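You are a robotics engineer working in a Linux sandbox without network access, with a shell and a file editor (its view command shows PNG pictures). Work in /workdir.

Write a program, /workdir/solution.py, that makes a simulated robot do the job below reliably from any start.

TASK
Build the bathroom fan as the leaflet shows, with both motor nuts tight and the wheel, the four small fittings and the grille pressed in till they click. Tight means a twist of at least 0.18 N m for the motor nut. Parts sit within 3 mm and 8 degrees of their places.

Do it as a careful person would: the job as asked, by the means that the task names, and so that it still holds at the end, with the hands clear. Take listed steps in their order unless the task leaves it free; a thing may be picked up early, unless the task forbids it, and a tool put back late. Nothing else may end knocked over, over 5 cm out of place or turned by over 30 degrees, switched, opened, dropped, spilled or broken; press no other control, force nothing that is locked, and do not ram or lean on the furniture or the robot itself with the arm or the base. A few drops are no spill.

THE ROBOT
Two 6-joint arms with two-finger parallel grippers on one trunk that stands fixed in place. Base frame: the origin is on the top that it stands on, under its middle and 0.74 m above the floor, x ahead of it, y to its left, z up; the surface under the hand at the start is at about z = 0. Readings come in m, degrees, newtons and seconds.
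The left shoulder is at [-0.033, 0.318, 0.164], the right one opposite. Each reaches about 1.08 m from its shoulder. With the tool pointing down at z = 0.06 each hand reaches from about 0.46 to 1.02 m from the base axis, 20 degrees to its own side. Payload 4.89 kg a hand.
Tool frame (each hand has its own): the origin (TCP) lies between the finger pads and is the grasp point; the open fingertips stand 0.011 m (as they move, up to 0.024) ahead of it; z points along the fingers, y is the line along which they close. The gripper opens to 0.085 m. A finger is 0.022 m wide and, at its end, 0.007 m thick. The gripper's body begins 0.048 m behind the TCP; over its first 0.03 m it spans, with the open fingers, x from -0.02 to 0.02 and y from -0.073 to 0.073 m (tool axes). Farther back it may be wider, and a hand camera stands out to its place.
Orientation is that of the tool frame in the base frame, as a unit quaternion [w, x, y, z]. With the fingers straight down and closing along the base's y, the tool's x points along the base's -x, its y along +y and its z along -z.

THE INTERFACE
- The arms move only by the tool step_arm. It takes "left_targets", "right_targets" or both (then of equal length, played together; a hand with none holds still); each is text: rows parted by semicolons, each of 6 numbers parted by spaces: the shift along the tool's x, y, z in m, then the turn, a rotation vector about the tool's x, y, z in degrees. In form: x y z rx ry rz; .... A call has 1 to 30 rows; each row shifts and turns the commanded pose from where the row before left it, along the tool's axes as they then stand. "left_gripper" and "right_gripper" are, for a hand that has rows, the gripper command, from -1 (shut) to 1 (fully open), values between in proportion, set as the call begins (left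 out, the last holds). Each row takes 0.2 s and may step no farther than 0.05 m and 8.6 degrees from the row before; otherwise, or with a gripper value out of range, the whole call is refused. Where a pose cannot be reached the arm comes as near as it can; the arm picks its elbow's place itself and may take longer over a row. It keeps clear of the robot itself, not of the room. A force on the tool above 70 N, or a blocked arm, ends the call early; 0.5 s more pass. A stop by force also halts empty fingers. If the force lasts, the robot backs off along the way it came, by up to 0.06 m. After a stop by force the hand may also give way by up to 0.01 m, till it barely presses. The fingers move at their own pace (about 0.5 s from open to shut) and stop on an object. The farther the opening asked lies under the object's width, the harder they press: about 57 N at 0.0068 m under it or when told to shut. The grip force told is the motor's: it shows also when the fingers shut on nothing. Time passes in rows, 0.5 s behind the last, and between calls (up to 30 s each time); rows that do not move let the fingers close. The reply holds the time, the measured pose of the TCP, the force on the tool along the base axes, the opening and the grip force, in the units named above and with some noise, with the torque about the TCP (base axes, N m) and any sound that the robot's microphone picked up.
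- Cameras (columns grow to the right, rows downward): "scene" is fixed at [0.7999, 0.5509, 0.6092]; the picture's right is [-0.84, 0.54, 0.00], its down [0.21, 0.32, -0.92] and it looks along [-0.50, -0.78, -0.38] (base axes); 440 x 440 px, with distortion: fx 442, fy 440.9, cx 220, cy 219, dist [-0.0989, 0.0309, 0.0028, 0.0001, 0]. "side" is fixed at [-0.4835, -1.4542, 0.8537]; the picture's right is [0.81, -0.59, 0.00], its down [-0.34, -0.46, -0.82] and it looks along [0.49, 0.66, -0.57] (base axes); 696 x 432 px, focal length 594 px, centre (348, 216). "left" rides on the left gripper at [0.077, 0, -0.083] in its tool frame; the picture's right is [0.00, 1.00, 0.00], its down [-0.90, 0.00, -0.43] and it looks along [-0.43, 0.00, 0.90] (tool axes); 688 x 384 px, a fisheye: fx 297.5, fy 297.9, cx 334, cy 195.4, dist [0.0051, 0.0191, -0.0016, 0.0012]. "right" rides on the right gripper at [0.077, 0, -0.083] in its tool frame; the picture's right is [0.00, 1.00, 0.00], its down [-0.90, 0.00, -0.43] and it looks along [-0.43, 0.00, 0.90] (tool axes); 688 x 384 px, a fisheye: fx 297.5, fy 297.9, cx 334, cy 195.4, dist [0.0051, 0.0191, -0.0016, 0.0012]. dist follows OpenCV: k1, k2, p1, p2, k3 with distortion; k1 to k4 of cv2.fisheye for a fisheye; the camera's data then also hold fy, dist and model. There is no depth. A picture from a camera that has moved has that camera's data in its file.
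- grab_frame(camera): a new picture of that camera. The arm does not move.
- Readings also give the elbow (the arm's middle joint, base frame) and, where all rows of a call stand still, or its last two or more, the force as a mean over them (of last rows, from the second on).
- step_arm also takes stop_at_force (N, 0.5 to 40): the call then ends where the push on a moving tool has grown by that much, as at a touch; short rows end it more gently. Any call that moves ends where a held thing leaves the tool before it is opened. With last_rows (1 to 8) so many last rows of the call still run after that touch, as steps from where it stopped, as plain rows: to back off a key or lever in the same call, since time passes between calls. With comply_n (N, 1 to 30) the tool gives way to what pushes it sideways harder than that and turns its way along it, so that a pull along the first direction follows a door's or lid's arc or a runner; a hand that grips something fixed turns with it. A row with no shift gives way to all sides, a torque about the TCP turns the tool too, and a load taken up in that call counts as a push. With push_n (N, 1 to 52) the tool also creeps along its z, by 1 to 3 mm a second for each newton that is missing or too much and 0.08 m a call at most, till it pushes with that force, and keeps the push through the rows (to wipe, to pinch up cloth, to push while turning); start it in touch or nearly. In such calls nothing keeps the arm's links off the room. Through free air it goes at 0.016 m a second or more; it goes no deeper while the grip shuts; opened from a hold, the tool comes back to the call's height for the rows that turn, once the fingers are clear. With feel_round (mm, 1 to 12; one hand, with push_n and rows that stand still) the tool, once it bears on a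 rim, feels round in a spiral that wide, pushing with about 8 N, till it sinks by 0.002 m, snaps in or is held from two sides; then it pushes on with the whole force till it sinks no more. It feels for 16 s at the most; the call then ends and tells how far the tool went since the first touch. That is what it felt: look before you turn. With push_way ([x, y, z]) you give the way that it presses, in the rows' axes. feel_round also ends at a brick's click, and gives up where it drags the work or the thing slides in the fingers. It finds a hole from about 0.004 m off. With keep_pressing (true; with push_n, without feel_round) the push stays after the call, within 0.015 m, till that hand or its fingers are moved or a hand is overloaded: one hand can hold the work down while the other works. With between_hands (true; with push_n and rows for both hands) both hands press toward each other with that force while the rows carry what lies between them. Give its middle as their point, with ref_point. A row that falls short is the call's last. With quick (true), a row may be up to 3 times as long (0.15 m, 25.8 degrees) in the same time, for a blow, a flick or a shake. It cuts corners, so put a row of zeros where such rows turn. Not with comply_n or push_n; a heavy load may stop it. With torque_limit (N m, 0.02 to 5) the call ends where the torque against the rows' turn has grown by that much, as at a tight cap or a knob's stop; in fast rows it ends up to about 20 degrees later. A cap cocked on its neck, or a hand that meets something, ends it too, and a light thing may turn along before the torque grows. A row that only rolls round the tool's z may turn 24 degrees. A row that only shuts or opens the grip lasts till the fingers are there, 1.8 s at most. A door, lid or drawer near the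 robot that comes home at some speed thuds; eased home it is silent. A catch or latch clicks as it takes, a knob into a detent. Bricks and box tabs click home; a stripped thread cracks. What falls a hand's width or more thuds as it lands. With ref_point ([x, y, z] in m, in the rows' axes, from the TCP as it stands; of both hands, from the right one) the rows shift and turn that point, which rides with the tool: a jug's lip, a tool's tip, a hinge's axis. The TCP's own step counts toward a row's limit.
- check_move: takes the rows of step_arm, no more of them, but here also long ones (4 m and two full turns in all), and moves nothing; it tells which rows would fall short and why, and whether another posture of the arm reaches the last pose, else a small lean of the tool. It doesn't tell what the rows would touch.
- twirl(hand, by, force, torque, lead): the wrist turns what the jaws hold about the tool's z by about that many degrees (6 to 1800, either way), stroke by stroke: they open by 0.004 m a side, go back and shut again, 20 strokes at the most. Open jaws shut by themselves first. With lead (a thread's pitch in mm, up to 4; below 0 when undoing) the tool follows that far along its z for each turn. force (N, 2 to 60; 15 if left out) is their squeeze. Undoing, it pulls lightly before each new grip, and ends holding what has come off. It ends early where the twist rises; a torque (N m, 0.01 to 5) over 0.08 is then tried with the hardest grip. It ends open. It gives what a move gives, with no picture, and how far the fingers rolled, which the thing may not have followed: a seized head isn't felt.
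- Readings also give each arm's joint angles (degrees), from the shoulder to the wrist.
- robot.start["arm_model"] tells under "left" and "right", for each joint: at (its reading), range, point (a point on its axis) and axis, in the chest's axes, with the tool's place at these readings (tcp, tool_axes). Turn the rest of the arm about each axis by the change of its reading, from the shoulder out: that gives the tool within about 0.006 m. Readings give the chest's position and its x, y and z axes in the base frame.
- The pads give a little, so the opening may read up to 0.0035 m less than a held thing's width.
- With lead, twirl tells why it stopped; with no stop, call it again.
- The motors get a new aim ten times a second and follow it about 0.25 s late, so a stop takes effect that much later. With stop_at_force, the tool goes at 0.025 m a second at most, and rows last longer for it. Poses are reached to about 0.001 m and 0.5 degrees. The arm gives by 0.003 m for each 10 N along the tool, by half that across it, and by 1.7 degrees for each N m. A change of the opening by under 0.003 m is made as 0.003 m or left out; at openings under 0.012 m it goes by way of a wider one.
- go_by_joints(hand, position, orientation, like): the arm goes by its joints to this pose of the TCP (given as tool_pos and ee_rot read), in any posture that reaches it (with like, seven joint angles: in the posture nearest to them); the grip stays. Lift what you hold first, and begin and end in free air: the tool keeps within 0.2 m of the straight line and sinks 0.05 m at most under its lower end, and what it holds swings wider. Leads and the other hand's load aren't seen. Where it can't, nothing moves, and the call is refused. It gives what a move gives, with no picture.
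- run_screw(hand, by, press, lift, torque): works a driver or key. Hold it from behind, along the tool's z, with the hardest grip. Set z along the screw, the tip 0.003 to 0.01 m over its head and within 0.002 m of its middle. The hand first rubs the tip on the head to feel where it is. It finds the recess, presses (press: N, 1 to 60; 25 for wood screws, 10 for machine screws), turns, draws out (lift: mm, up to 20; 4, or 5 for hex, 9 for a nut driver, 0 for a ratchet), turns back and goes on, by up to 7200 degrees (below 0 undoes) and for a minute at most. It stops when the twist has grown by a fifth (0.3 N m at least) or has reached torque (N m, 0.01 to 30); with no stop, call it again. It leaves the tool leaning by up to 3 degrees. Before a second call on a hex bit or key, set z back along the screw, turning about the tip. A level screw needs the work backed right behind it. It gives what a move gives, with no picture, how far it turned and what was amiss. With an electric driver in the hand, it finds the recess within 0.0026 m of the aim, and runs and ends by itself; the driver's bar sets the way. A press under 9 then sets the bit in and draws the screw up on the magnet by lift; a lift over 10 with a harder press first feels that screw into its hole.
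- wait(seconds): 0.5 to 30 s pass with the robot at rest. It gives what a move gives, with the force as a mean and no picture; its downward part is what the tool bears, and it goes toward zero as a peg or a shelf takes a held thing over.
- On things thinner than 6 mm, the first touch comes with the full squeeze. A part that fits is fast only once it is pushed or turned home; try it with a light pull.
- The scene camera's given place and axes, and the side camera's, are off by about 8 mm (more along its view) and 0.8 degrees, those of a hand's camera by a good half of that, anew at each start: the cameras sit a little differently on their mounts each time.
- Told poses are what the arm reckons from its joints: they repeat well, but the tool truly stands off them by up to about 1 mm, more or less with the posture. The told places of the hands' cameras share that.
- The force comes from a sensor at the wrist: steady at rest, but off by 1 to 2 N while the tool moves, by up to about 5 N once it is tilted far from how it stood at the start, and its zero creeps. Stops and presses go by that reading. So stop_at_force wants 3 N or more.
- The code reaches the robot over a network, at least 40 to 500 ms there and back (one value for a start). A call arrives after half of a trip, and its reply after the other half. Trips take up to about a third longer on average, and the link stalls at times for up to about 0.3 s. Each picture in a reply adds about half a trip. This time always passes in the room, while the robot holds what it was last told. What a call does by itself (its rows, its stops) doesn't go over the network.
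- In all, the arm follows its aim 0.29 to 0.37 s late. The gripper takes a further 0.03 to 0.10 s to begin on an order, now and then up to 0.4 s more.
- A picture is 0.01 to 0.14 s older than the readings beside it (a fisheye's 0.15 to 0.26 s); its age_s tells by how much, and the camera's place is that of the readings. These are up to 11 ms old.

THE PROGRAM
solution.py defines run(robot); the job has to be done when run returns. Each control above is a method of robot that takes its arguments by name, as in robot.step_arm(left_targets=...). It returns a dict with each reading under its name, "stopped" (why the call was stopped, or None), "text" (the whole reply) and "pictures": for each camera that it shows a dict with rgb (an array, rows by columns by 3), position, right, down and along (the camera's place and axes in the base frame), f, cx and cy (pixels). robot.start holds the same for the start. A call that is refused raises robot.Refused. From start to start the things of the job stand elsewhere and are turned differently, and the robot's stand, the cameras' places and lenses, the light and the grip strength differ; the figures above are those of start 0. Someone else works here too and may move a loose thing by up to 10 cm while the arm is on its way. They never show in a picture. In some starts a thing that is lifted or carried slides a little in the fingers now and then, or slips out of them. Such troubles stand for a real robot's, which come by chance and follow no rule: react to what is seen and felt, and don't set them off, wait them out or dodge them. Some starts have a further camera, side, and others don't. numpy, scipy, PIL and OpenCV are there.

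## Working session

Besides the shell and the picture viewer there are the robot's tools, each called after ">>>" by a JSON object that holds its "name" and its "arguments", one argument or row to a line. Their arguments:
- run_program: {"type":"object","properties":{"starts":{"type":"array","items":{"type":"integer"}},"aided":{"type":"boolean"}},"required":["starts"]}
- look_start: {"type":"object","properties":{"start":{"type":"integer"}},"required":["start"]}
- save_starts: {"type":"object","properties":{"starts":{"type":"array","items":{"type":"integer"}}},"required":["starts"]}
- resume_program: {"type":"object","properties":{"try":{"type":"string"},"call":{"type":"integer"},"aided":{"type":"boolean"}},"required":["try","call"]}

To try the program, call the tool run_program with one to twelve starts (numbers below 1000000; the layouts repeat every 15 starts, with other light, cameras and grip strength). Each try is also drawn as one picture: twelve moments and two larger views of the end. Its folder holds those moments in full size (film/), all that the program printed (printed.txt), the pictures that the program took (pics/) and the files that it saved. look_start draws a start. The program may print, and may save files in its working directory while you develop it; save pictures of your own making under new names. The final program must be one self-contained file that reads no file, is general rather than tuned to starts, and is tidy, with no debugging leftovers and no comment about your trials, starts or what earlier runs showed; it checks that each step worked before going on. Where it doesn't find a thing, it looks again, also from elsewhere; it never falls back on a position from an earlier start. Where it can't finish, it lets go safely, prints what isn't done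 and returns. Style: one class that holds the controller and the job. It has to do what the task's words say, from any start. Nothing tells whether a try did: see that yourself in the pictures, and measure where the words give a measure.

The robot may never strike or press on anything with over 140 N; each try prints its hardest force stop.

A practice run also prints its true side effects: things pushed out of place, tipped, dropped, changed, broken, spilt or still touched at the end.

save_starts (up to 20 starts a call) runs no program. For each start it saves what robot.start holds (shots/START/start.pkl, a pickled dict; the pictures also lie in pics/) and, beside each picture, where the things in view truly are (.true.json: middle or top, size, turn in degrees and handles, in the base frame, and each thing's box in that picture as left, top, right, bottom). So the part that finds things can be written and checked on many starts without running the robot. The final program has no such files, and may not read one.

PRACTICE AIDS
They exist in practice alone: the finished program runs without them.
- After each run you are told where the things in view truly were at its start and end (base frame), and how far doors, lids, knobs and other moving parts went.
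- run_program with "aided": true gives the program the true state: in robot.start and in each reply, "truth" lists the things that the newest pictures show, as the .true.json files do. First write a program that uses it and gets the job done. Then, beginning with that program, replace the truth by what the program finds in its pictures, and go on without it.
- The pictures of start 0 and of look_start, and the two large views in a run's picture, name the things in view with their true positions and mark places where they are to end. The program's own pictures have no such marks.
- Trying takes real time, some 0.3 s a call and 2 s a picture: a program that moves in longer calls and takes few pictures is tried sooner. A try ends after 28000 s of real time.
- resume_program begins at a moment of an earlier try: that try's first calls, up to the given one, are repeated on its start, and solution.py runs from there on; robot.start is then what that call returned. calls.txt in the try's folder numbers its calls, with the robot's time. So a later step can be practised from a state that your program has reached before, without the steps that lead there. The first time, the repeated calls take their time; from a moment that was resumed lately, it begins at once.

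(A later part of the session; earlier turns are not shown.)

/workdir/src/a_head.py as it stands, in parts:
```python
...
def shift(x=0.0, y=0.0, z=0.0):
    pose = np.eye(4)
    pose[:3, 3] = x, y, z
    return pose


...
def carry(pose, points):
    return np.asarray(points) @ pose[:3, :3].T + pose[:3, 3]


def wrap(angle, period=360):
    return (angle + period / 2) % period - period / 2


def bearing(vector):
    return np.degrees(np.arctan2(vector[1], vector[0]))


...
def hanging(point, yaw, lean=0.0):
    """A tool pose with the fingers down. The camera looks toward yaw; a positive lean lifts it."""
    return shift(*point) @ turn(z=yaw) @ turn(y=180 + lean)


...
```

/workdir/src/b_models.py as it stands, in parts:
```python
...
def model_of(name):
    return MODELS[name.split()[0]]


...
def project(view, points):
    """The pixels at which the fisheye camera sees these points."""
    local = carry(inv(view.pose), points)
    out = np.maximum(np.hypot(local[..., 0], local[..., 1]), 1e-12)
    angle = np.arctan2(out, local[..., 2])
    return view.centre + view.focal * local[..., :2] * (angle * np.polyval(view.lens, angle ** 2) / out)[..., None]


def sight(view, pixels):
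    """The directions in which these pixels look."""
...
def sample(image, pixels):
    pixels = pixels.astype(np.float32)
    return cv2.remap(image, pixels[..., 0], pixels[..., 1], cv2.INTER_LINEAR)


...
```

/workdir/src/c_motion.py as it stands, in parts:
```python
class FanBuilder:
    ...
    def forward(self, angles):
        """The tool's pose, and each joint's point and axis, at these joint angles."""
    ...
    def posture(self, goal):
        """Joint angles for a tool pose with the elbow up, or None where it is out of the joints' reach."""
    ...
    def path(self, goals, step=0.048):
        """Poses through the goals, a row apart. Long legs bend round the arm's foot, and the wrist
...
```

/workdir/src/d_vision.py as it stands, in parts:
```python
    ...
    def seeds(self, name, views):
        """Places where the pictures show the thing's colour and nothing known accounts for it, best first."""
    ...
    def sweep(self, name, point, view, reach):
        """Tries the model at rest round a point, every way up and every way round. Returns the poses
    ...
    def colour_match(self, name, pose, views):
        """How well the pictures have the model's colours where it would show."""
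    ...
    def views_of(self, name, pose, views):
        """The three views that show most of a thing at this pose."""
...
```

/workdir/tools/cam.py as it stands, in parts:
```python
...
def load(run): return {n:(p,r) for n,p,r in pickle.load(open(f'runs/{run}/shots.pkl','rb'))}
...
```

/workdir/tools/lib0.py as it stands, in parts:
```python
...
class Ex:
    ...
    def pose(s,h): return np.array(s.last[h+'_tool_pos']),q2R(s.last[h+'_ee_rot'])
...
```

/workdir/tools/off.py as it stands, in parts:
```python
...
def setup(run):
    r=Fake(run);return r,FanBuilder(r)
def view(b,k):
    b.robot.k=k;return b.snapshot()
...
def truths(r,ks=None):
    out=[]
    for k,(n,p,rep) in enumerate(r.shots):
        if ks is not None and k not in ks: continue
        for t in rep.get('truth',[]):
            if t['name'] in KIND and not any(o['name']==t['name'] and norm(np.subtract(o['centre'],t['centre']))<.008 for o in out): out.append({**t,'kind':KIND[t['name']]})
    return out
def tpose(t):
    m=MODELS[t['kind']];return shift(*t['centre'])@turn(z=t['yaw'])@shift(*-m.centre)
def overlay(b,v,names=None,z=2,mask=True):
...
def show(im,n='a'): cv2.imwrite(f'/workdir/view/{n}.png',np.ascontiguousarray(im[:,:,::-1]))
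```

```bash
cd /workdir && cat > tools/t_find.py <<'EOF'
import sys;sys.path.insert(0,'/workdir/tools')
from off import *
for s in map(int,sys.argv[1].split(',')):
    r,b=setup(f'016_start{s}');b.mounting,P=pickle.load(open(f'view/cal_{s}.pkl','rb'));V=[view(b,k) for k in range(9)];T=truths(r);print('== start',s)
    b.where['housing']=P
    for name in ['grille','wheel','motor','collar','board 1','board 2','sensor','capacitor','receptacle','gland','mount 1','mount 2','nut 1','nut 2']:
        t0=time.time();m=model_of(name);kind=name.split()[0];out=[]
        if kind=='board':
            p=b.where['grille' if name=='board 1' else 'motor'][:3,3];S=[(p,b.views_of(name,shift(*p),V)[0])]
        else: S=b.seeds(name,V)
        res=[]
        for i,(p,v) in enumerate(S[:3]):
            H=[]
            for P in b.sweep(name,p,v,.064 if kind=='board' else max(.012,.3*m.radius)):
                if kind=='board': P[2,3]=0
                near=b.views_of(name,P,V);P,q=b.fit(name,P,near,(5,5,4 if m.radius>.05 and kind!='board' else 0,0,0,8),(8,6,4,2.5,2) if m.radius>.05 else (4,2.5,2));c=b.colour_match(name,P,near)
                H.append((q,c,P))
            if not H: continue
            H.sort(key=lambda h:-h[0]-h[1]);q,c,P=H[0];res.append(H[0])
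            d=min([(norm(carry(P,m.centre)-t['centre']),k) for k,t in enumerate(T) if t['kind']==kind] or [(9,0)]);t=T[d[1]]
            tilt=np.degrees(np.arccos(P[2,2]))
            out.append(('*%.1f t%.0f/%.0f y%.0f '%(d[0]*1e3,tilt,t.get('tilt',0),wrap(bearing(P[:3,0])-t['yaw'],m.period or (360 if tilt>45 else 1e-3))) if d[0]<.02 else '')+'%.2f/%.2f'%(q,c)+(' (%.2f/%.2f)'%H[1][:2] if len(H)>1 and d[0]<.02 else ''))
        if res: b.where[name]=max(res,key=lambda h:h[0]+h[1])[2]
        print('%-11s'%name,'%.1fs'%(time.time()-t0),' | '.join(out))
EOF
python3 tools/t_find.py 1,4 > /tmp/a.txt & python3 tools/t_find.py 7,8 > /tmp/b.txt; wait; cat /tmp/a.txt /tmp/b.txt
```

```text
== start 1
grille      1.2s 0.66/0.87 | 0.46/0.32 | 0.54/0.65
wheel       0.4s *1.5 t0/0 y0 0.79/0.85 | 0.36/0.61 | 0.27/0.57
motor       1.3s 0.19/0.29 | *1.5 t0/0 y0 0.76/0.86 (0.34/0.35) | 0.26/0.48
collar      0.9s *3.3 t0/0 y1 0.91/0.57 (0.67/0.56) | 0.35/0.74 | 0.25/0.69
board 1     0.5s 0.60/0.62
board 2     0.6s 0.65/0.75
sensor      1.0s *1.0 t0/0 y0 0.75/0.75 (0.78/0.69) | 0.24/0.13 | 0.32/0.22
capacitor   0.6s *0.6 t90/90 y-70 0.96/0.80 (0.94/0.78) | 0.51/0.12 | 0.51/0.18
receptacle  1.8s *0.8 t90/90 y1 0.93/0.90 (0.89/0.89) | 0.53/0.82 | 0.31/0.94
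gland       0.6s *1.1 t0/0 y-0 0.92/0.59 (0.60/0.55) | 0.50/0.06
mount 1     0.5s *1.6 t180/0 y10 0.90/0.70 (0.88/0.70) | *0.1 t180/0 y-83 0.91/0.81 (0.91/0.81) | 0.47/0.07
mount 2     0.5s *1.6 t180/0 y10 0.90/0.70 (0.88/0.70) | 0.47/0.07 | *14.6 t0/0 y-0 0.52/0.59 (0.52/0.59)
nut 1       0.6s *5.9 t0/0 y-0 0.49/0.55 (0.49/0.55) | *1.1 t180/0 y90 0.88/0.58 (0.86/0.58) | 0.48/0.47
nut 2       0.6s *5.9 t0/0 y-0 0.49/0.55 (0.49/0.55) | *14.7 t0/0 y-0 0.49/0.39 (0.48/0.39) | 0.48/0.47
== start 4
grille      1.2s *0.9 t0/0 y-0 0.91/0.92 (0.74/0.93) | 0.20/0.45 | 0.47/0.27
wheel       0.3s *2.7 t0/0 y0 0.77/0.87 | 0.24/0.54 | 0.22/0.32
motor       1.2s 0.11/0.47 | 0.12/0.35 | 0.10/0.27
collar      0.9s 0.38/0.56 | 0.15/0.50 | *3.4 t0/0 y-0 0.84/0.52 (0.37/0.41)
board 1     0.4s 0.60/0.78
board 2     0.5s 0.16/0.56
sensor      0.9s *6.8 t180/0 y-1 0.77/0.63 (0.61/0.67) | 0.27/0.08 | 0.13/0.24
capacitor   0.7s *7.4 t90/90 y-147 0.78/0.81 (0.73/0.81) | 0.40/0.20 | 0.51/0.17
receptacle  1.4s *8.2 t90/90 y-2 0.61/0.78 (0.49/0.81) | 0.36/0.84 | 0.23/0.64
gland       0.5s *2.6 t0/0 y0 0.83/0.56 (0.49/0.51) | 0.29/0.03 | 0.30/0.02
mount 1     0.6s *0.8 t0/0 y0 0.95/0.79 (0.95/0.79) | *6.4 t0/0 y0 0.69/0.75 (0.69/0.75) | 0.30/0.07
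mount 2     0.6s *6.4 t0/0 y0 0.69/0.75 (0.69/0.75) | 0.30/0.07 | *0.9 t180/0 y18 0.91/0.83 (0.91/0.83)
nut 1       0.6s *1.7 t180/0 y90 0.74/0.61 (0.74/0.61) | *1.7 t180/0 y176 0.72/0.47 (0.72/0.47) | 0.33/0.18
nut 2       0.6s *1.7 t180/0 y176 0.72/0.47 (0.72/0.47) | 0.33/0.18 | *14.7 t0/0 y0 0.34/0.43 (0.33/0.43)
== start 7
grille      1.2s 0.74/0.84 | 0.47/0.61 | 0.50/0.29
wheel       0.4s *1.4 t0/0 y0 0.84/0.87 | 0.32/0.63 | 0.41/0.64
motor       1.2s 0.37/0.36 | 0.34/0.52 | 0.26/0.33
collar      1.1s *2.6 t0/0 y0 0.96/0.77 (0.41/0.49) | 0.52/0.50 | 0.45/0.71
board 1     0.5s *17.0 t0/0 y89 0.75/0.56 (0.63/0.57)
board 2     0.4s 0.44/0.68
sensor      1.0s *6.2 t180/0 y-0 0.72/0.64 (0.70/0.66) | 0.58/0.26 | 0.51/0.26
capacitor   0.7s *6.5 t90/90 y-90 0.59/0.81 (0.58/0.76) | 0.46/0.21 | 0.64/0.16
receptacle  1.5s *4.6 t90/90 y90 0.65/0.88 (0.65/0.87) | 0.54/0.72 | 0.45/0.89
gland       0.6s *0.4 t0/0 y-0 0.98/0.48 (0.61/0.42) | 0.49/0.08 | 0.46/0.02
mount 1     0.5s *1.3 t0/0 y-0 0.98/0.79 (0.98/0.79) | *0.6 t0/0 y-0 0.98/0.82 (0.98/0.82) | 1.00/0.10
mount 2     0.5s *1.3 t0/0 y-0 0.98/0.79 (0.98/0.79) | 1.00/0.10 | 0.55/0.03
nut 1       0.6s *4.9 t180/30 y-24 0.57/0.51 (0.54/0.53) | *1.1 t0/0 y0 0.84/0.62 (0.81/0.62) | 0.40/0.10
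nut 2       0.6s *4.9 t180/30 y-24 0.57/0.51 (0.54/0.53) | 0.40/0.10 | *14.7 t180/0 y90 0.60/0.45 (0.60/0.45)
== start 8
grille      1.2s *3.4 t0/0 y-0 0.88/0.86 (0.77/0.57) | 0.39/0.34 | 0.36/0.63
wheel       0.4s *2.5 t0/0 y-0 0.71/0.82 | 0.25/0.32 | 0.16/0.37
motor       1.1s 0.14/0.44 | 0.23/0.28 | 0.14/0.32
collar      1.1s 0.42/0.56 | *3.2 t0/0 y0 0.94/0.53 (0.28/0.54) | 0.21/0.66
board 1     0.4s *1.8 t0/0 y-1 0.87/0.81 (0.63/0.79)
board 2     0.4s 0.16/0.56
sensor      0.8s *7.4 t90/90 y-1 0.54/0.73 (0.45/0.70) | 0.13/0.23 | 0.21/0.26
capacitor   0.6s *8.0 t180/0 y90 0.75/0.42 (0.63/0.48) | 0.35/0.13 | 0.57/0.13
receptacle  1.4s *4.7 t90/90 y88 0.51/0.73 (0.50/0.73) | 0.42/0.81 | 0.41/0.81
gland       0.6s *0.8 t0/0 y0 0.80/0.43 (0.51/0.38) | 0.41/0.06 | 0.41/0.06
mount 1     0.5s *1.2 t0/0 y0 0.83/0.75 (0.82/0.75) | *7.2 t0/0 y0 0.63/0.68 (0.61/0.68) | 0.67/0.03
mount 2     0.5s *7.2 t0/0 y0 0.63/0.68 (0.61/0.68) | *13.3 t0/0 y0 0.64/0.71 (0.63/0.71) | 0.67/0.03
nut 1       0.6s *5.8 t0/0 y0 0.67/0.37 (0.67/0.37) | *2.0 t0/0 y0 0.82/0.45 (0.82/0.45) | 0.48/0.38
nut 2       0.5s *5.8 t0/0 y0 0.67/0.37 (0.67/0.37) | 0.48/0.38 | 0.48/0.38
```

```bash
cd /workdir
cat > tools/t_board.py <<'EOF'
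import sys;sys.path.insert(0,'/workdir/tools')
from off import *
ims=[]
for s in (1,7):
    r,b=setup(f'016_start{s}');b.mounting,P=pickle.load(open(f'view/cal_{s}.pkl','rb'));V=[view(b,k) for k in range(9)];T=truths(r)
    for i,t in enumerate(T):
        if t['kind'] in('board','grille'): print(s,t['name'],t['centre'],t['size'],t['yaw'])
        if t['kind'] in('board','grille','wheel','motor','collar','housing'): b.where[f"{t['kind']} {i}"]=tpose(t)
    ims.append(np.hstack([overlay(b,V[k],z=1.3,mask=False) for k in (1,3)]))
show(np.vstack(ims))
EOF
python3 tools/t_board.py
```

```text
1 fan grille [0.383, -0.3, 0.023] [0.222, 0.212, 0.033] -90.0
1 fan parts board [0.356, -0.893, 0.006] [0.27, 0.3, 0.012] -88.0
1 fan grille board [0.35, -0.3, 0.006] [0.27, 0.3, 0.012] -90.0
7 fan grille [0.383, -0.305, 0.023] [0.222, 0.212, 0.033] -90.0
7 fan parts board [0.35, -0.89, 0.006] [0.27, 0.3, 0.012] -90.0
7 fan grille board [0.35, -0.305, 0.006] [0.27, 0.3, 0.012] -90.0
```

View /workdir/view/a.png

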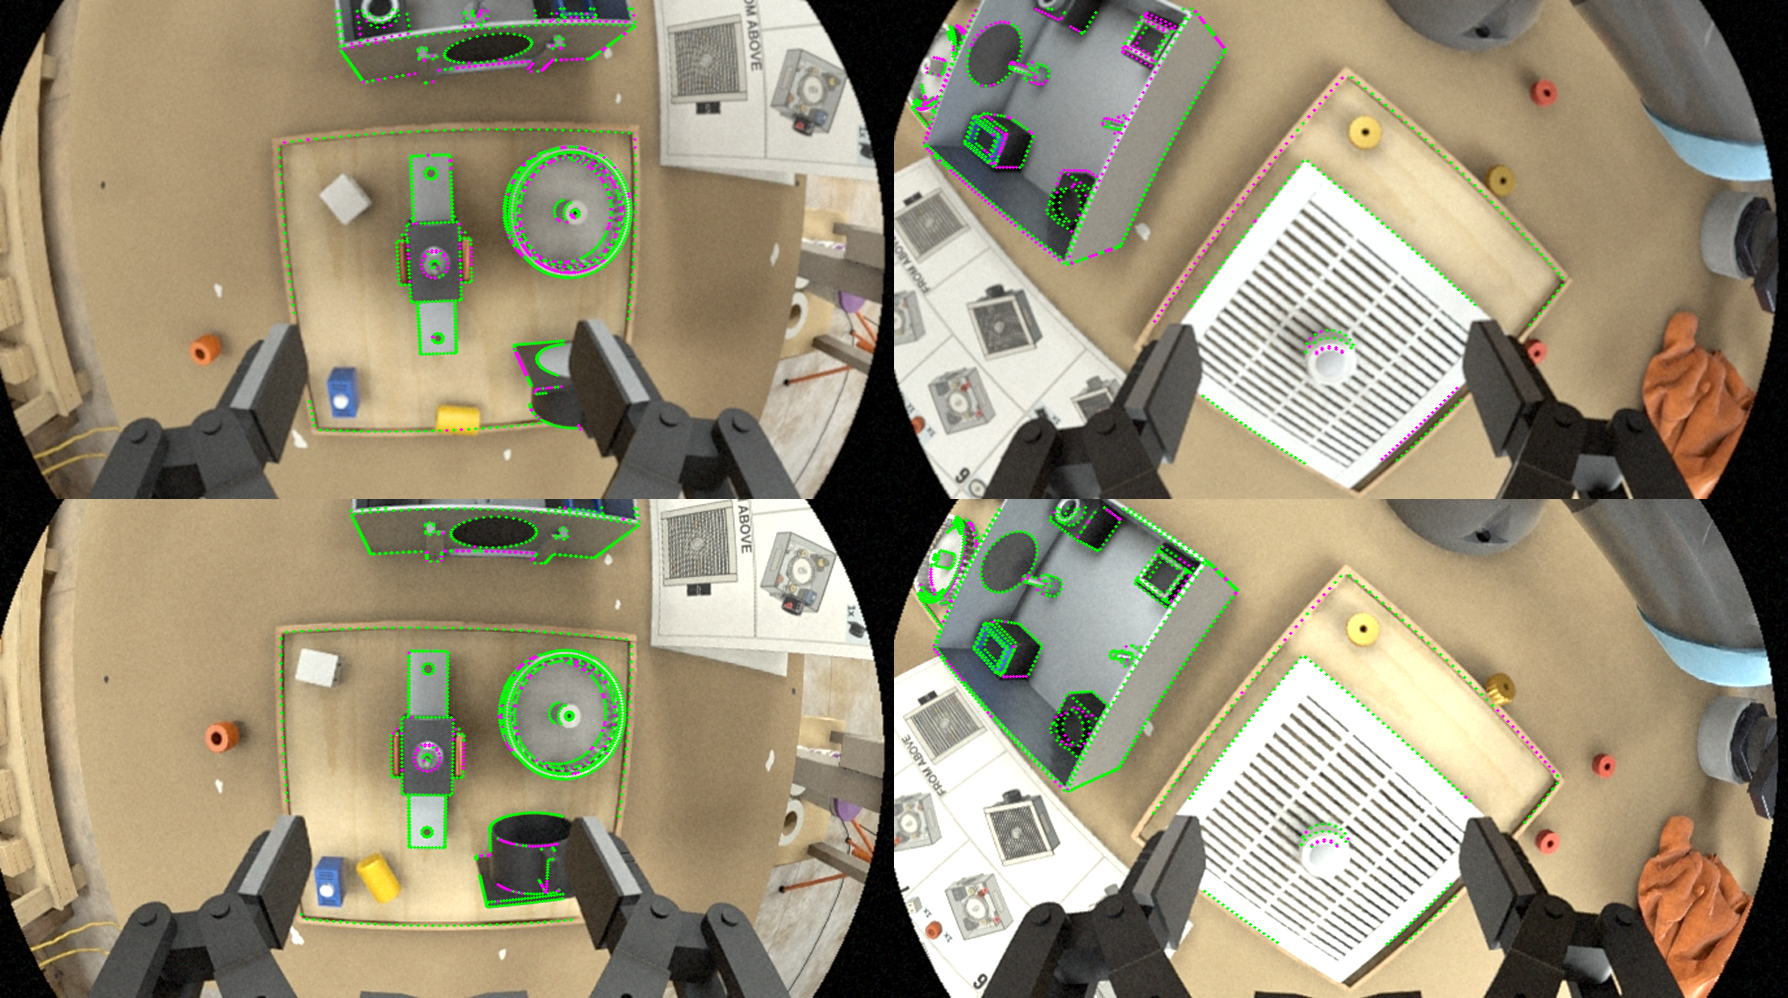

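```bash
cd /workdir && cat > tools/t_ortho.py <<'EOF'
import sys;sys.path.insert(0,'/workdir/tools')
from off import *
def ortho(v,P,z,hx,hy,res=.00033):
    x,y=np.meshgrid(np.arange(-hx,hx,res),np.arange(-hy,hy,res));px=project(v,carry(P,np.dstack([x,y,x*0+z]))).astype(np.float32)
    return cv2.remap(v.image,px[...,0],px[...,1],cv2.INTER_CUBIC),x[0],y[:,0]
if __name__=='__main__':
    ims=[]
    for s,k in ((4,3),(4,4)):
        r,b=setup(f'016_start{s}');b.mounting,P=pickle.load(open(f'view/cal_{s}.pkl','rb'));V=[view(b,k) for k in range(9)];T=truths(r)
        G=tpose([t for t in T if t['kind']=='grille'][0]);G,q=b.fit('grille',G,V[3:5],(3,3,0,0,0,2))
        im,x,y=ortho(V[k],G,.014,.14,.14);ims.append(np.clip(im*.85,0,255).astype(np.uint8))
        col=im[:,(x>-.07)&(x<-.058)].mean((1,2));d=np.gradient(cv2.GaussianBlur(col[:,None],(1,0),0,sigmaY=1.5).ravel())
        print('y',[round(y[i]*1e3,1) for i in range(1,len(col)-1) if col[i]<col[i-1] and col[i]<=col[i+1] and col[i]<170])
        row=np.min(cv2.blur(im.mean(2),(1,5))[(y>-.07)&(y<-.03)],0);t=row<170;print('x',[round(x[i]*1e3,1) for i in np.flatnonzero(t[1:]!=t[:-1])])
    show(np.hstack(ims))
EOF
python3 tools/t_ortho.py | sed 's/np.float64//g'
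```

```text
y [(-135.4), (-108.0), (-83.6), (-74.7), (-64.8), (-54.5), (-44.6), (-34.7), (-24.8), (-14.6), (-4.7), (5.5), (15.1), (25.3), (35.2), (45.1), (55.0), (64.9), (74.8), (84.4), (113.4)]
x [(-1.1), (1.2), (43.1), (46.8), (90.0), (111.5)]
y [(-108.7), (-83.9), (-75.0), (-65.1), (-55.2), (-45.3), (-35.4), (-25.2), (-15.3), (-5.4), (4.5), (14.4), (24.3), (34.2), (44.1), (54.0), (63.9), (73.8), (112.1), (136.5)]
x [(-111.0), (-89.8), (-46.6), (-43.3), (-2.1), (1.2), (42.5), (46.1)]
```

View /workdir/view/a.png

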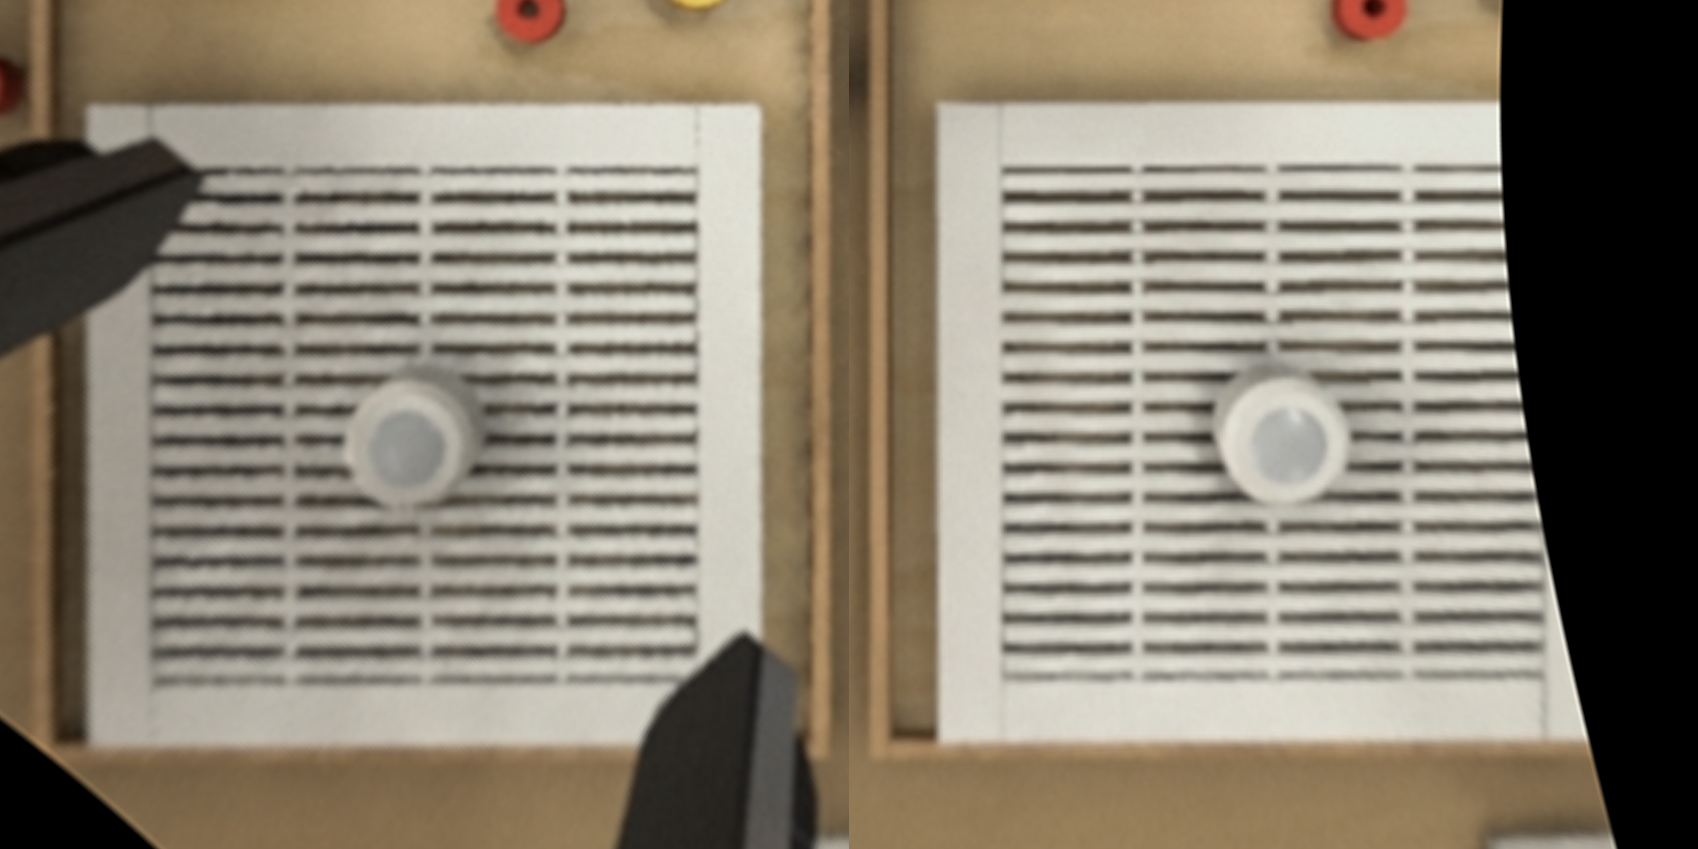

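```bash
cd /workdir && cat > tools/t_misc.py <<'EOF'
import sys;sys.path.insert(0,'/workdir/tools')
from off import *
r,b=setup('016_start4');b.mounting,P=pickle.load(open(f'view/cal_4.pkl','rb'));V=[view(b,k) for k in range(9)]
G=hanging([.35,-.42,.05],0,0);a=b.posture(G);pose,pts,ax=b.forward(a);print(a.round(1),b.arm.range.tolist());print(pts.round(3),ax.round(2),sep='\n')
# leaflet plane by photo-consistency between views 2 and 3
best=[]
for s in (4,7,2):
  r,b=setup(f'016_start{s}');b.mounting,P=pickle.load(open(f'view/cal_{s}.pkl','rb'));V=[view(b,k) for k in range(9)];best=[]
  for x0 in np.arange(.49,.56,.004):
    for ang in range(20,70,3):
        u,y=np.meshgrid(np.arange(.01,.2,.003),np.arange(-.7,-.36,.003));p=np.dstack([x0+u*np.cos(np.radians(ang)),y,u*np.sin(np.radians(ang))])
        I=[(sample(v.image,project(v,p)).mean(2),sample(v.clear,project(v,p))>.99) for v in (V[2],V[3])];m=I[0][1]&I[1][1]
        if m.sum()>500: best.append((round(np.corrcoef(I[0][0][m],I[1][0][m])[0,1],2),round(x0,3),ang))
  print(s,[tuple(map(float,x)) for x in sorted(best)[-2:]])
EOF
python3 tools/t_misc.py; sed -n 1,60p dev/mlib.py; cat dev/m2.py dev/m4.py dev/m5.py
```

```text
[-27.5 -15.9 151.6 135.7  90.  -27.5] [[-170.0, 170.0], [-95.0, 112.0], [2.0, 164.0], [-66.0, 273.0], [-170.0, 170.0], [-175.0, 175.0]]
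[[ 0.06  -0.42   0.164]
 [ 0.124 -0.298  0.164]
 [-0.04  -0.36   0.573]
 [ 0.203 -0.486  0.292]
 [ 0.261 -0.374  0.292]
 [ 0.35  -0.42   0.192]]
[[ 0.    0.    1.  ]
 [ 0.46  0.89  0.  ]
 [ 0.46  0.89 -0.  ]
 [-0.46 -0.89 -0.  ]
 [-0.89  0.46 -0.  ]
 [-0.    0.   -1.  ]]
4 [(0.82, 0.534, 65.0), (0.82, 0.534, 68.0)]
7 [(0.9, 0.498, 32.0), (0.9, 0.498, 35.0)]
2 [(0.64, 0.49, 26.0), (0.65, 0.49, 20.0)]
def tipof(g): return 0.011+np.sqrt(0.0575**2-(0.037-(0.0854-g)/2)**2)-0.044
CAMP=np.array([0.077,0,-0.083]); ALONG=np.array([-0.43,0,0.903])
def look(t,yaw,lean,d):
    T=hanging([0,0,0],yaw,lean); T[:3,3]=np.array(t)-T[:3,:3]@(ALONG*d+CAMP); return T
HS=shift(0.3492,-0.5638,0)@turn(z=-86.4); HY=-86.4
def hp(x,y,z): return carry(HS,np.array([x,y,z])/1000)
def at(p,yaw,w,lean=0): return hanging(p,yaw,lean)@shift(z=-tipof(w))
def up(T,z):
    T=T.copy();T[2,3]=z;return T
class M(FanBuilder):
    def pic(b,h='right'):
        b.go(h,b.aim[h]); b.call('grab_frame',camera=h)
    def tr(b,name,near=None,cam='side'):
        b.call('grab_frame',camera=cam)
        c=[t for t in b.robot.truth if name in t['name']]
        if near is not None: c.sort(key=lambda t:norm(np.array(t['centre'][:2])-near[:2]))
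        for t in c: b.robot.log('  truth',t['name'],t['centre'],t['yaw'],t['tilt'],t['foot_top_z'],{k:v for k,v in t.items() if k not in('name','centre','yaw','tilt','foot_top_z','box','size')})
        return c[0] if c else None
    def pick(b,h,T,w,hi=0.17):
        b.go(h,up(b.aim[h],max(hi,b.aim[h][2,3])),up(T,hi),up(T,T[2,3]+.04),opening=min(.085,w+.016)); b.go(h,T,T,step=.02)
        b.go(h,T,T,opening=0); b.go(h,up(T,hi))
    def put(b,h,T,w,hi=0.17):
        b.go(h,up(T,hi),up(T,T[2,3]+.01)); b.go(h,up(T,T[2,3]-.004),stop_at_force=4); b.go(h,b.aim[h],b.aim[h],opening=w+.012); b.go(h,up(T,hi))
    def settle(b,T,n=3,tol=.0005):
        for i in range(n):
            miss=inv(T)@b.tool('right')
            if norm(miss[:3,3])<tol and norm(turn_of(miss))<.3: break
            b.aim['right']=b.tool('right'); b.go('right',T)
    def pick(b,h,T,w,hi=0.17):
        b.go(h,up(b.aim[h],max(hi,b.aim[h][2,3])),up(T,hi),up(T,T[2,3]+.04),opening=min(.085,w+.016)); b.settle(up(T,T[2,3]+.04)); b.go(h,T,step=.02); b.settle(T)
        b.go(h,T,opening=0); b.go(h,up(T,hi))
def main(r):
    b=M(r);H=hanging
    T=at((0.0825,-0.178,0.002),85,.022,30)@shift(x=.011); P=T@shift(z=-.06)
    b.go('right',H([0.35,-0.3,0.2],0),up(T@shift(z=-.15),.2),P,opening=.038); b.go('right',T,T,step=.02); b.go('right',T,T,opening=0.019)
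    b.go('right',P,up(T@shift(z=-.15),.2))
    b.put('right',at((0.36,-0.08,0.002),50,.022,30)@shift(x=.011),.022,.12)
    b.go('right',H([0.36,-0.08,0.17],20)); t=b.tr('mount',np.array([.36,-.08]),'right')
    b.pick('right',at([*t['centre'][:2],0.003],20,.022),.022); yaw=HY+180
    b.go('right',H([0.35,-0.3,0.17],0),up(at(hp(-62,0,0),yaw,.022),.17),at(hp(-62,0,55),yaw,.022)); b.pic()
    b.go('right',at(hp(-62,0,15),yaw,.022),stop_at_force=8)
    b.go('right',b.aim['right'],b.aim['right'],opening=.032)
    b.go('right',up(b.aim['right'],.17)); b.tr('mount',None,'right')
    b.go('right',H([0.325,-0.855,0.17],-90))
    b.pick('right',at([0.3243,-0.8553,0.022],-90,.052),.052,.2)
    b.go('right',up(at(hp(0,0,0),HY,.052),.2),at(hp(0,0,16+30),HY,.052))
    b.go('right',at(hp(0,0,16),HY,.052),stop_at_force=12)
    b.go('right',b.aim['right'],b.aim['right'],opening=.066)
    b.go('right',up(b.aim['right'],.17)); b.pic(); b.tr('fan motor',None,'right')
    b.go('right',H([0.4,-0.3,0.17],0),H([0.44,-0.08,0.17],0)); t=b.tr('nut',np.array([.44,-.08]),'right')
    b.pick('right',at([*t['centre'][:2],0.007],0,.026),.026); b.pic(); yaw=HY
    b.go('right',H([0.35,-0.3,0.17],0),up(at(hp(62,0,0),yaw,.026),.17),at(hp(62,0,62),yaw,.026)); b.pic()
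    b.go('right',at(hp(62,0,35),yaw,.026),stop_at_force=5); b.pic(); b.tr('nut',hp(62,0,0),'right')
    for i in range(3):
        rep=b.call('twirl',hand='right',by=720,lead=1.0,torque=0.25); b.aim['right']=b.tool('right'); b.tr('nut',hp(62,0,0),'right')
def main(r):
    b=M(r);H=hanging
    global HS,HY
    HY=-86.3;HS=shift(0.3490,-0.5636,0)@turn(z=HY)
    def fit(name,src,syaw,w,grip,dst,dyaw,zfoot,zstart,hi=.17):
        r.log('==',name)
        b.pick('right',at([src[0],src[1],src[2]+grip/1000],syaw,w),w,hi); b.pic()
        T=lambda z:at(hp(*dst,z+grip),HY+dyaw,w)
        b.go('right',up(T(0),hi),T(zstart)); b.pic()
        b.go('right',T(zfoot-4),stop_at_force=8); b.pic(); b.tr(name,None,'right')
        for n in (20,45):
            b.go('right',*[b.aim['right']]*5,push_n=n); b.tr(name,None,'right')
        b.go('right',b.aim['right'],b.aim['right'],opening=w+.008)
        b.go('right',up(b.aim['right'],hi)); b.pic(); b.tr(name,None,'right')
    fit('wheel',(.4312,-.8255,.006),-60,.018,10,(0,0),0,50,80,.18)
    fit('gland',(.1467,-.9713,0),-70,.024,15,(60,-70),-90,38,56)
    fit('recept',(.2413,-.8055,.006),0,.024,17,(-60,-70),-90,38,56)
    fit('sensor',(.2412,-.9703,.006),0,.036,17,(60,70),90,38,56)
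    fit('collar',np.array([.4395,-.949,.006])+.0068*np.array([np.cos(np.radians(-124)),np.sin(np.radians(-124)),0]),-124,.007,76,(129.3,0),0,0,68,.24)
    b.go('right',H([.38,-.3,.24],-90))
    fit('fan grille',(.3823,-.3003,.006),-90,.04,17,(0,0),0,70,92,.2)
    b.tr('housing',None,'side');b.tr('housing',None,'scene')
def main(r):
    b=M(r);H=hanging;h='right'
    global HS,HY
    HY=-86.3;HS=shift(0.3490,-0.5636,0)@turn(z=HY)
    def bring(name,src,syaw,w,grip,dst,dyaw,zstart,hi=.17):
        r.log('==',name)
        b.pick('right',at([src[0],src[1],src[2]+grip/1000],syaw,w),w,hi)
        T=lambda z,dx=0:at(hp(dst[0]+dx,dst[1],z+grip),HY+dyaw,w)
        b.go('right',up(T(0),hi),T(zstart)); b.settle(T(zstart)); return T
    def still(n=1,**k): b.go(h,*[b.aim[h]]*n,**k)
    def press(name,dst,dyaw,top):
        T=lambda z:at(hp(*dst,z),HY+dyaw,0)
        b.go(h,T(top+8));b.go(h,T(top+8),opening=0.008); b.settle(T(top+8)); b.go(h,T(top-6),stop_at_force=6)
        for n in (30,45,52): still(5,push_n=n); b.tr(name,None,h)
        b.go(h,up(b.tool(h),.18)); b.pic(); b.tr(name,None,h)
    T=bring('wheel',(.4312,-.8255,.006),-60,.018,10,(0,0),0,78,.18)
    b.go(h,T(50),stop_at_force=8); still(opening=.026); press('wheel',(0,0),0,81)
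    T=bring('sensor',(.2412,-.9703,.006),0,.036,17,(61.5,72),90,54)
    b.go(h,T(38),stop_at_force=4); b.tr('sensor',None,h); still(3,push_n=20,feel_round=4); b.tr('sensor',None,h); b.pic()
    still(opening=.044); b.go(h,up(b.tool(h),.12)); press('sensor',(60,70),90,72)
    T=bring('collar',np.array([.4395,-.949,.006])+.0068*np.array([np.cos(np.radians(-124)),np.sin(np.radians(-124)),0]),-124,.007,76,(135,0),0,66,.24)
    b.pic(); b.go(h,T(66,-10),stop_at_force=3); b.tr('collar',None,h); b.tr('housing',None,h)
    A=shift(*(HS[:3,0]*.001))@b.tool(h); b.aim[h]=b.tool(h); b.go(h,A); b.pic()
    b.go(h,up(A,A[2,3]-.072),stop_at_force=8); b.tr('collar',None,h); still(3,push_n=20); b.tr('collar',None,h)
    still(opening=.02); b.go(h,up(b.tool(h),.2)); b.pic(); b.tr('collar',None,h); b.tr('housing',None,h)
```

```bash
cd /workdir && cat > tools/t_misc.py <<'EOF'
import sys;sys.path.insert(0,'/workdir/tools')
from off import *
for s in range(1,9):
  r,b=setup(f'016_start{s}');b.mounting,P=pickle.load(open(f'view/cal_{s}.pkl','rb'));V=[view(b,k) for k in range(9)];best=[]
  for x0 in np.arange(.48,.58,.005):
    for ang in range(20,85,4):
        u,y=np.meshgrid(np.arange(.01,.25,.004),np.arange(-.75,-.36,.004));p=np.dstack([x0+u*np.cos(np.radians(ang)),y,u*np.sin(np.radians(ang))])
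        I=[]
        for v in V[1:]:
            px=project(v,p);a=sample(v.image,px).mean(2);I.append((cv2.GaussianBlur(a,(0,0),1)-cv2.GaussianBlur(a,(0,0),4),cv2.erode(sample(v.clear,px),np.ones((7,7)))>.99))
        c=0
        for A,B in itertools.combinations(I,2):
            m=A[1]&B[1]
            if m.sum()>200: c+=np.corrcoef(A[0][m],B[0][m])[0,1]*m.sum()
        best.append((round(c),round(x0,3),ang))
  print(s,[tuple(map(float,x)) for x in sorted(best)[-3:]])
EOF
python3 tools/t_misc.py
```

```text
1 [(9045.0, 0.48, 32.0), (9150.0, 0.48, 24.0), (9242.0, 0.48, 28.0)]
2 [(9057.0, 0.48, 32.0), (9192.0, 0.48, 24.0), (9575.0, 0.48, 28.0)]
3 [(6002.0, 0.485, 32.0), (6021.0, 0.48, 28.0), (6234.0, 0.48, 32.0)]
4 [(8500.0, 0.48, 28.0), (8534.0, 0.48, 24.0), (8648.0, 0.48, 20.0)]
5 [(7998.0, 0.48, 24.0), (8091.0, 0.48, 28.0), (8119.0, 0.48, 32.0)]
6 [(7816.0, 0.48, 24.0), (8154.0, 0.48, 32.0), (8245.0, 0.48, 28.0)]
7 [(9220.0, 0.48, 24.0), (9418.0, 0.48, 28.0), (9692.0, 0.48, 32.0)]
8 [(5603.0, 0.48, 24.0), (5688.0, 0.48, 32.0), (5884.0, 0.48, 28.0)]
```

```bash
cd /workdir && sed -i 's/np.arange(.48,.58,.005)/np.arange(.42,.5,.005)/; s/range(20,85,4)/range(18,44,3)/; s/np.arange(.01,.25,.004),np.arange(-.75/np.arange(.07,.3,.004),np.arange(-.75/; s/range(1,9)/(1,4,7)/' tools/t_misc.py && cat >> tools/t_misc.py <<'EOF'
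  _,x0,ang=sorted(best)[-1]
  x,y=np.meshgrid(np.arange(.44,.75,.001),np.arange(-.9,-.25,.001));p=np.dstack([x,y,(x-x0)*np.tan(np.radians(ang))])
  if s==7: show(np.clip(np.hstack([sample(v.image,project(v,p)) for v in V[1:5]])*.8,0,255).astype(np.uint8))
EOF
python3 tools/t_misc.py
```

```text
1 [(7332.0, 0.43, 18.0), (7674.0, 0.425, 18.0), (8113.0, 0.42, 18.0)]
4 [(6114.0, 0.43, 18.0), (6477.0, 0.425, 18.0), (6818.0, 0.42, 18.0)]
7 [(8060.0, 0.42, 21.0), (8155.0, 0.425, 18.0), (8756.0, 0.42, 18.0)]
```

View /workdir/view/a.png

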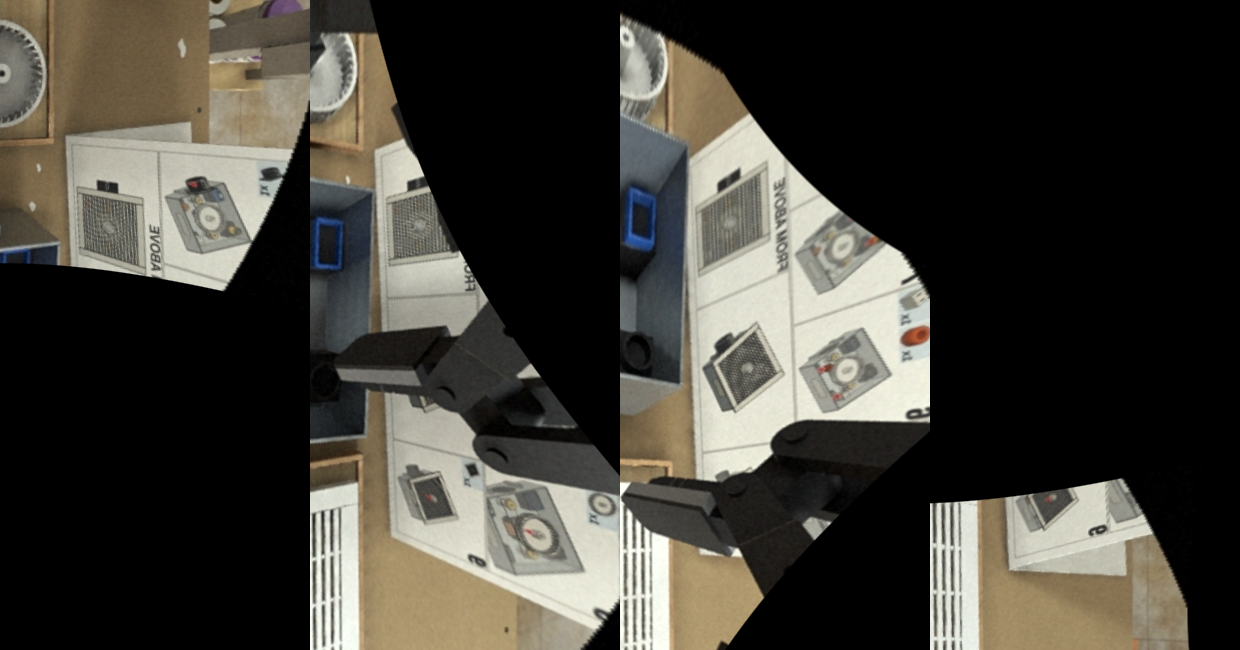

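```bash
cd /workdir && cat > tools/t_misc.py <<'EOF'
import sys;sys.path.insert(0,'/workdir/tools')
from off import *
for s in (1,4,7):
  r,b=setup(f'016_start{s}');b.mounting,P=pickle.load(open(f'view/cal_{s}.pkl','rb'));V=[view(b,k) for k in range(9)];pts=[]
  sift=cv2.SIFT_create();F=[sift.detectAndCompute(cv2.resize(np.clip(v.image.mean(2)*.9,0,255).astype(np.uint8),None,fx=2,fy=2),cv2.resize((v.clear*255).astype(np.uint8),None,fx=2,fy=2)) for v in V]
  for i,j in itertools.combinations(range(1,9),2):
    for m,n in cv2.BFMatcher().knnMatch(F[i][1],F[j][1],k=2):
      if m.distance>.75*n.distance: continue
      a=sight(V[i],np.array(F[i][0][m.queryIdx].pt)/2-.25);c=sight(V[j],np.array(F[j][0][m.trainIdx].pt)/2-.25);o,p=V[i].pose[:3,3],V[j].pose[:3,3]
      t=np.linalg.lstsq(np.c_[a,-c],p-o,rcond=None)[0];A,B=o+a*t[0],p+c*t[1]
      if norm(A-B)<.002 and a@c<.97 and min(t)>0 and A[0]>.51 and A[2]>-.005: pts.append(A)
  pts=np.array(pts);k=np.polyfit(pts[:,2],pts[:,0],1);e=abs(np.polyval(k,pts[:,2])-pts[:,0]);g=e<np.percentile(e,70);k=np.polyfit(pts[g,2],pts[g,0],1)
  print(s,len(pts),'x = %.3f + %.2f z'%(k[1],k[0]),np.median(e).round(4),pts[:,2].max().round(3))
EOF
python3 tools/t_misc.py
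```

```text
1 248 x = 0.532 + 0.51 z 0.0022 0.141
4 126 x = 0.523 + 0.61 z 0.0025 0.154
7 412 x = 0.528 + 0.50 z 0.0041 0.153
```

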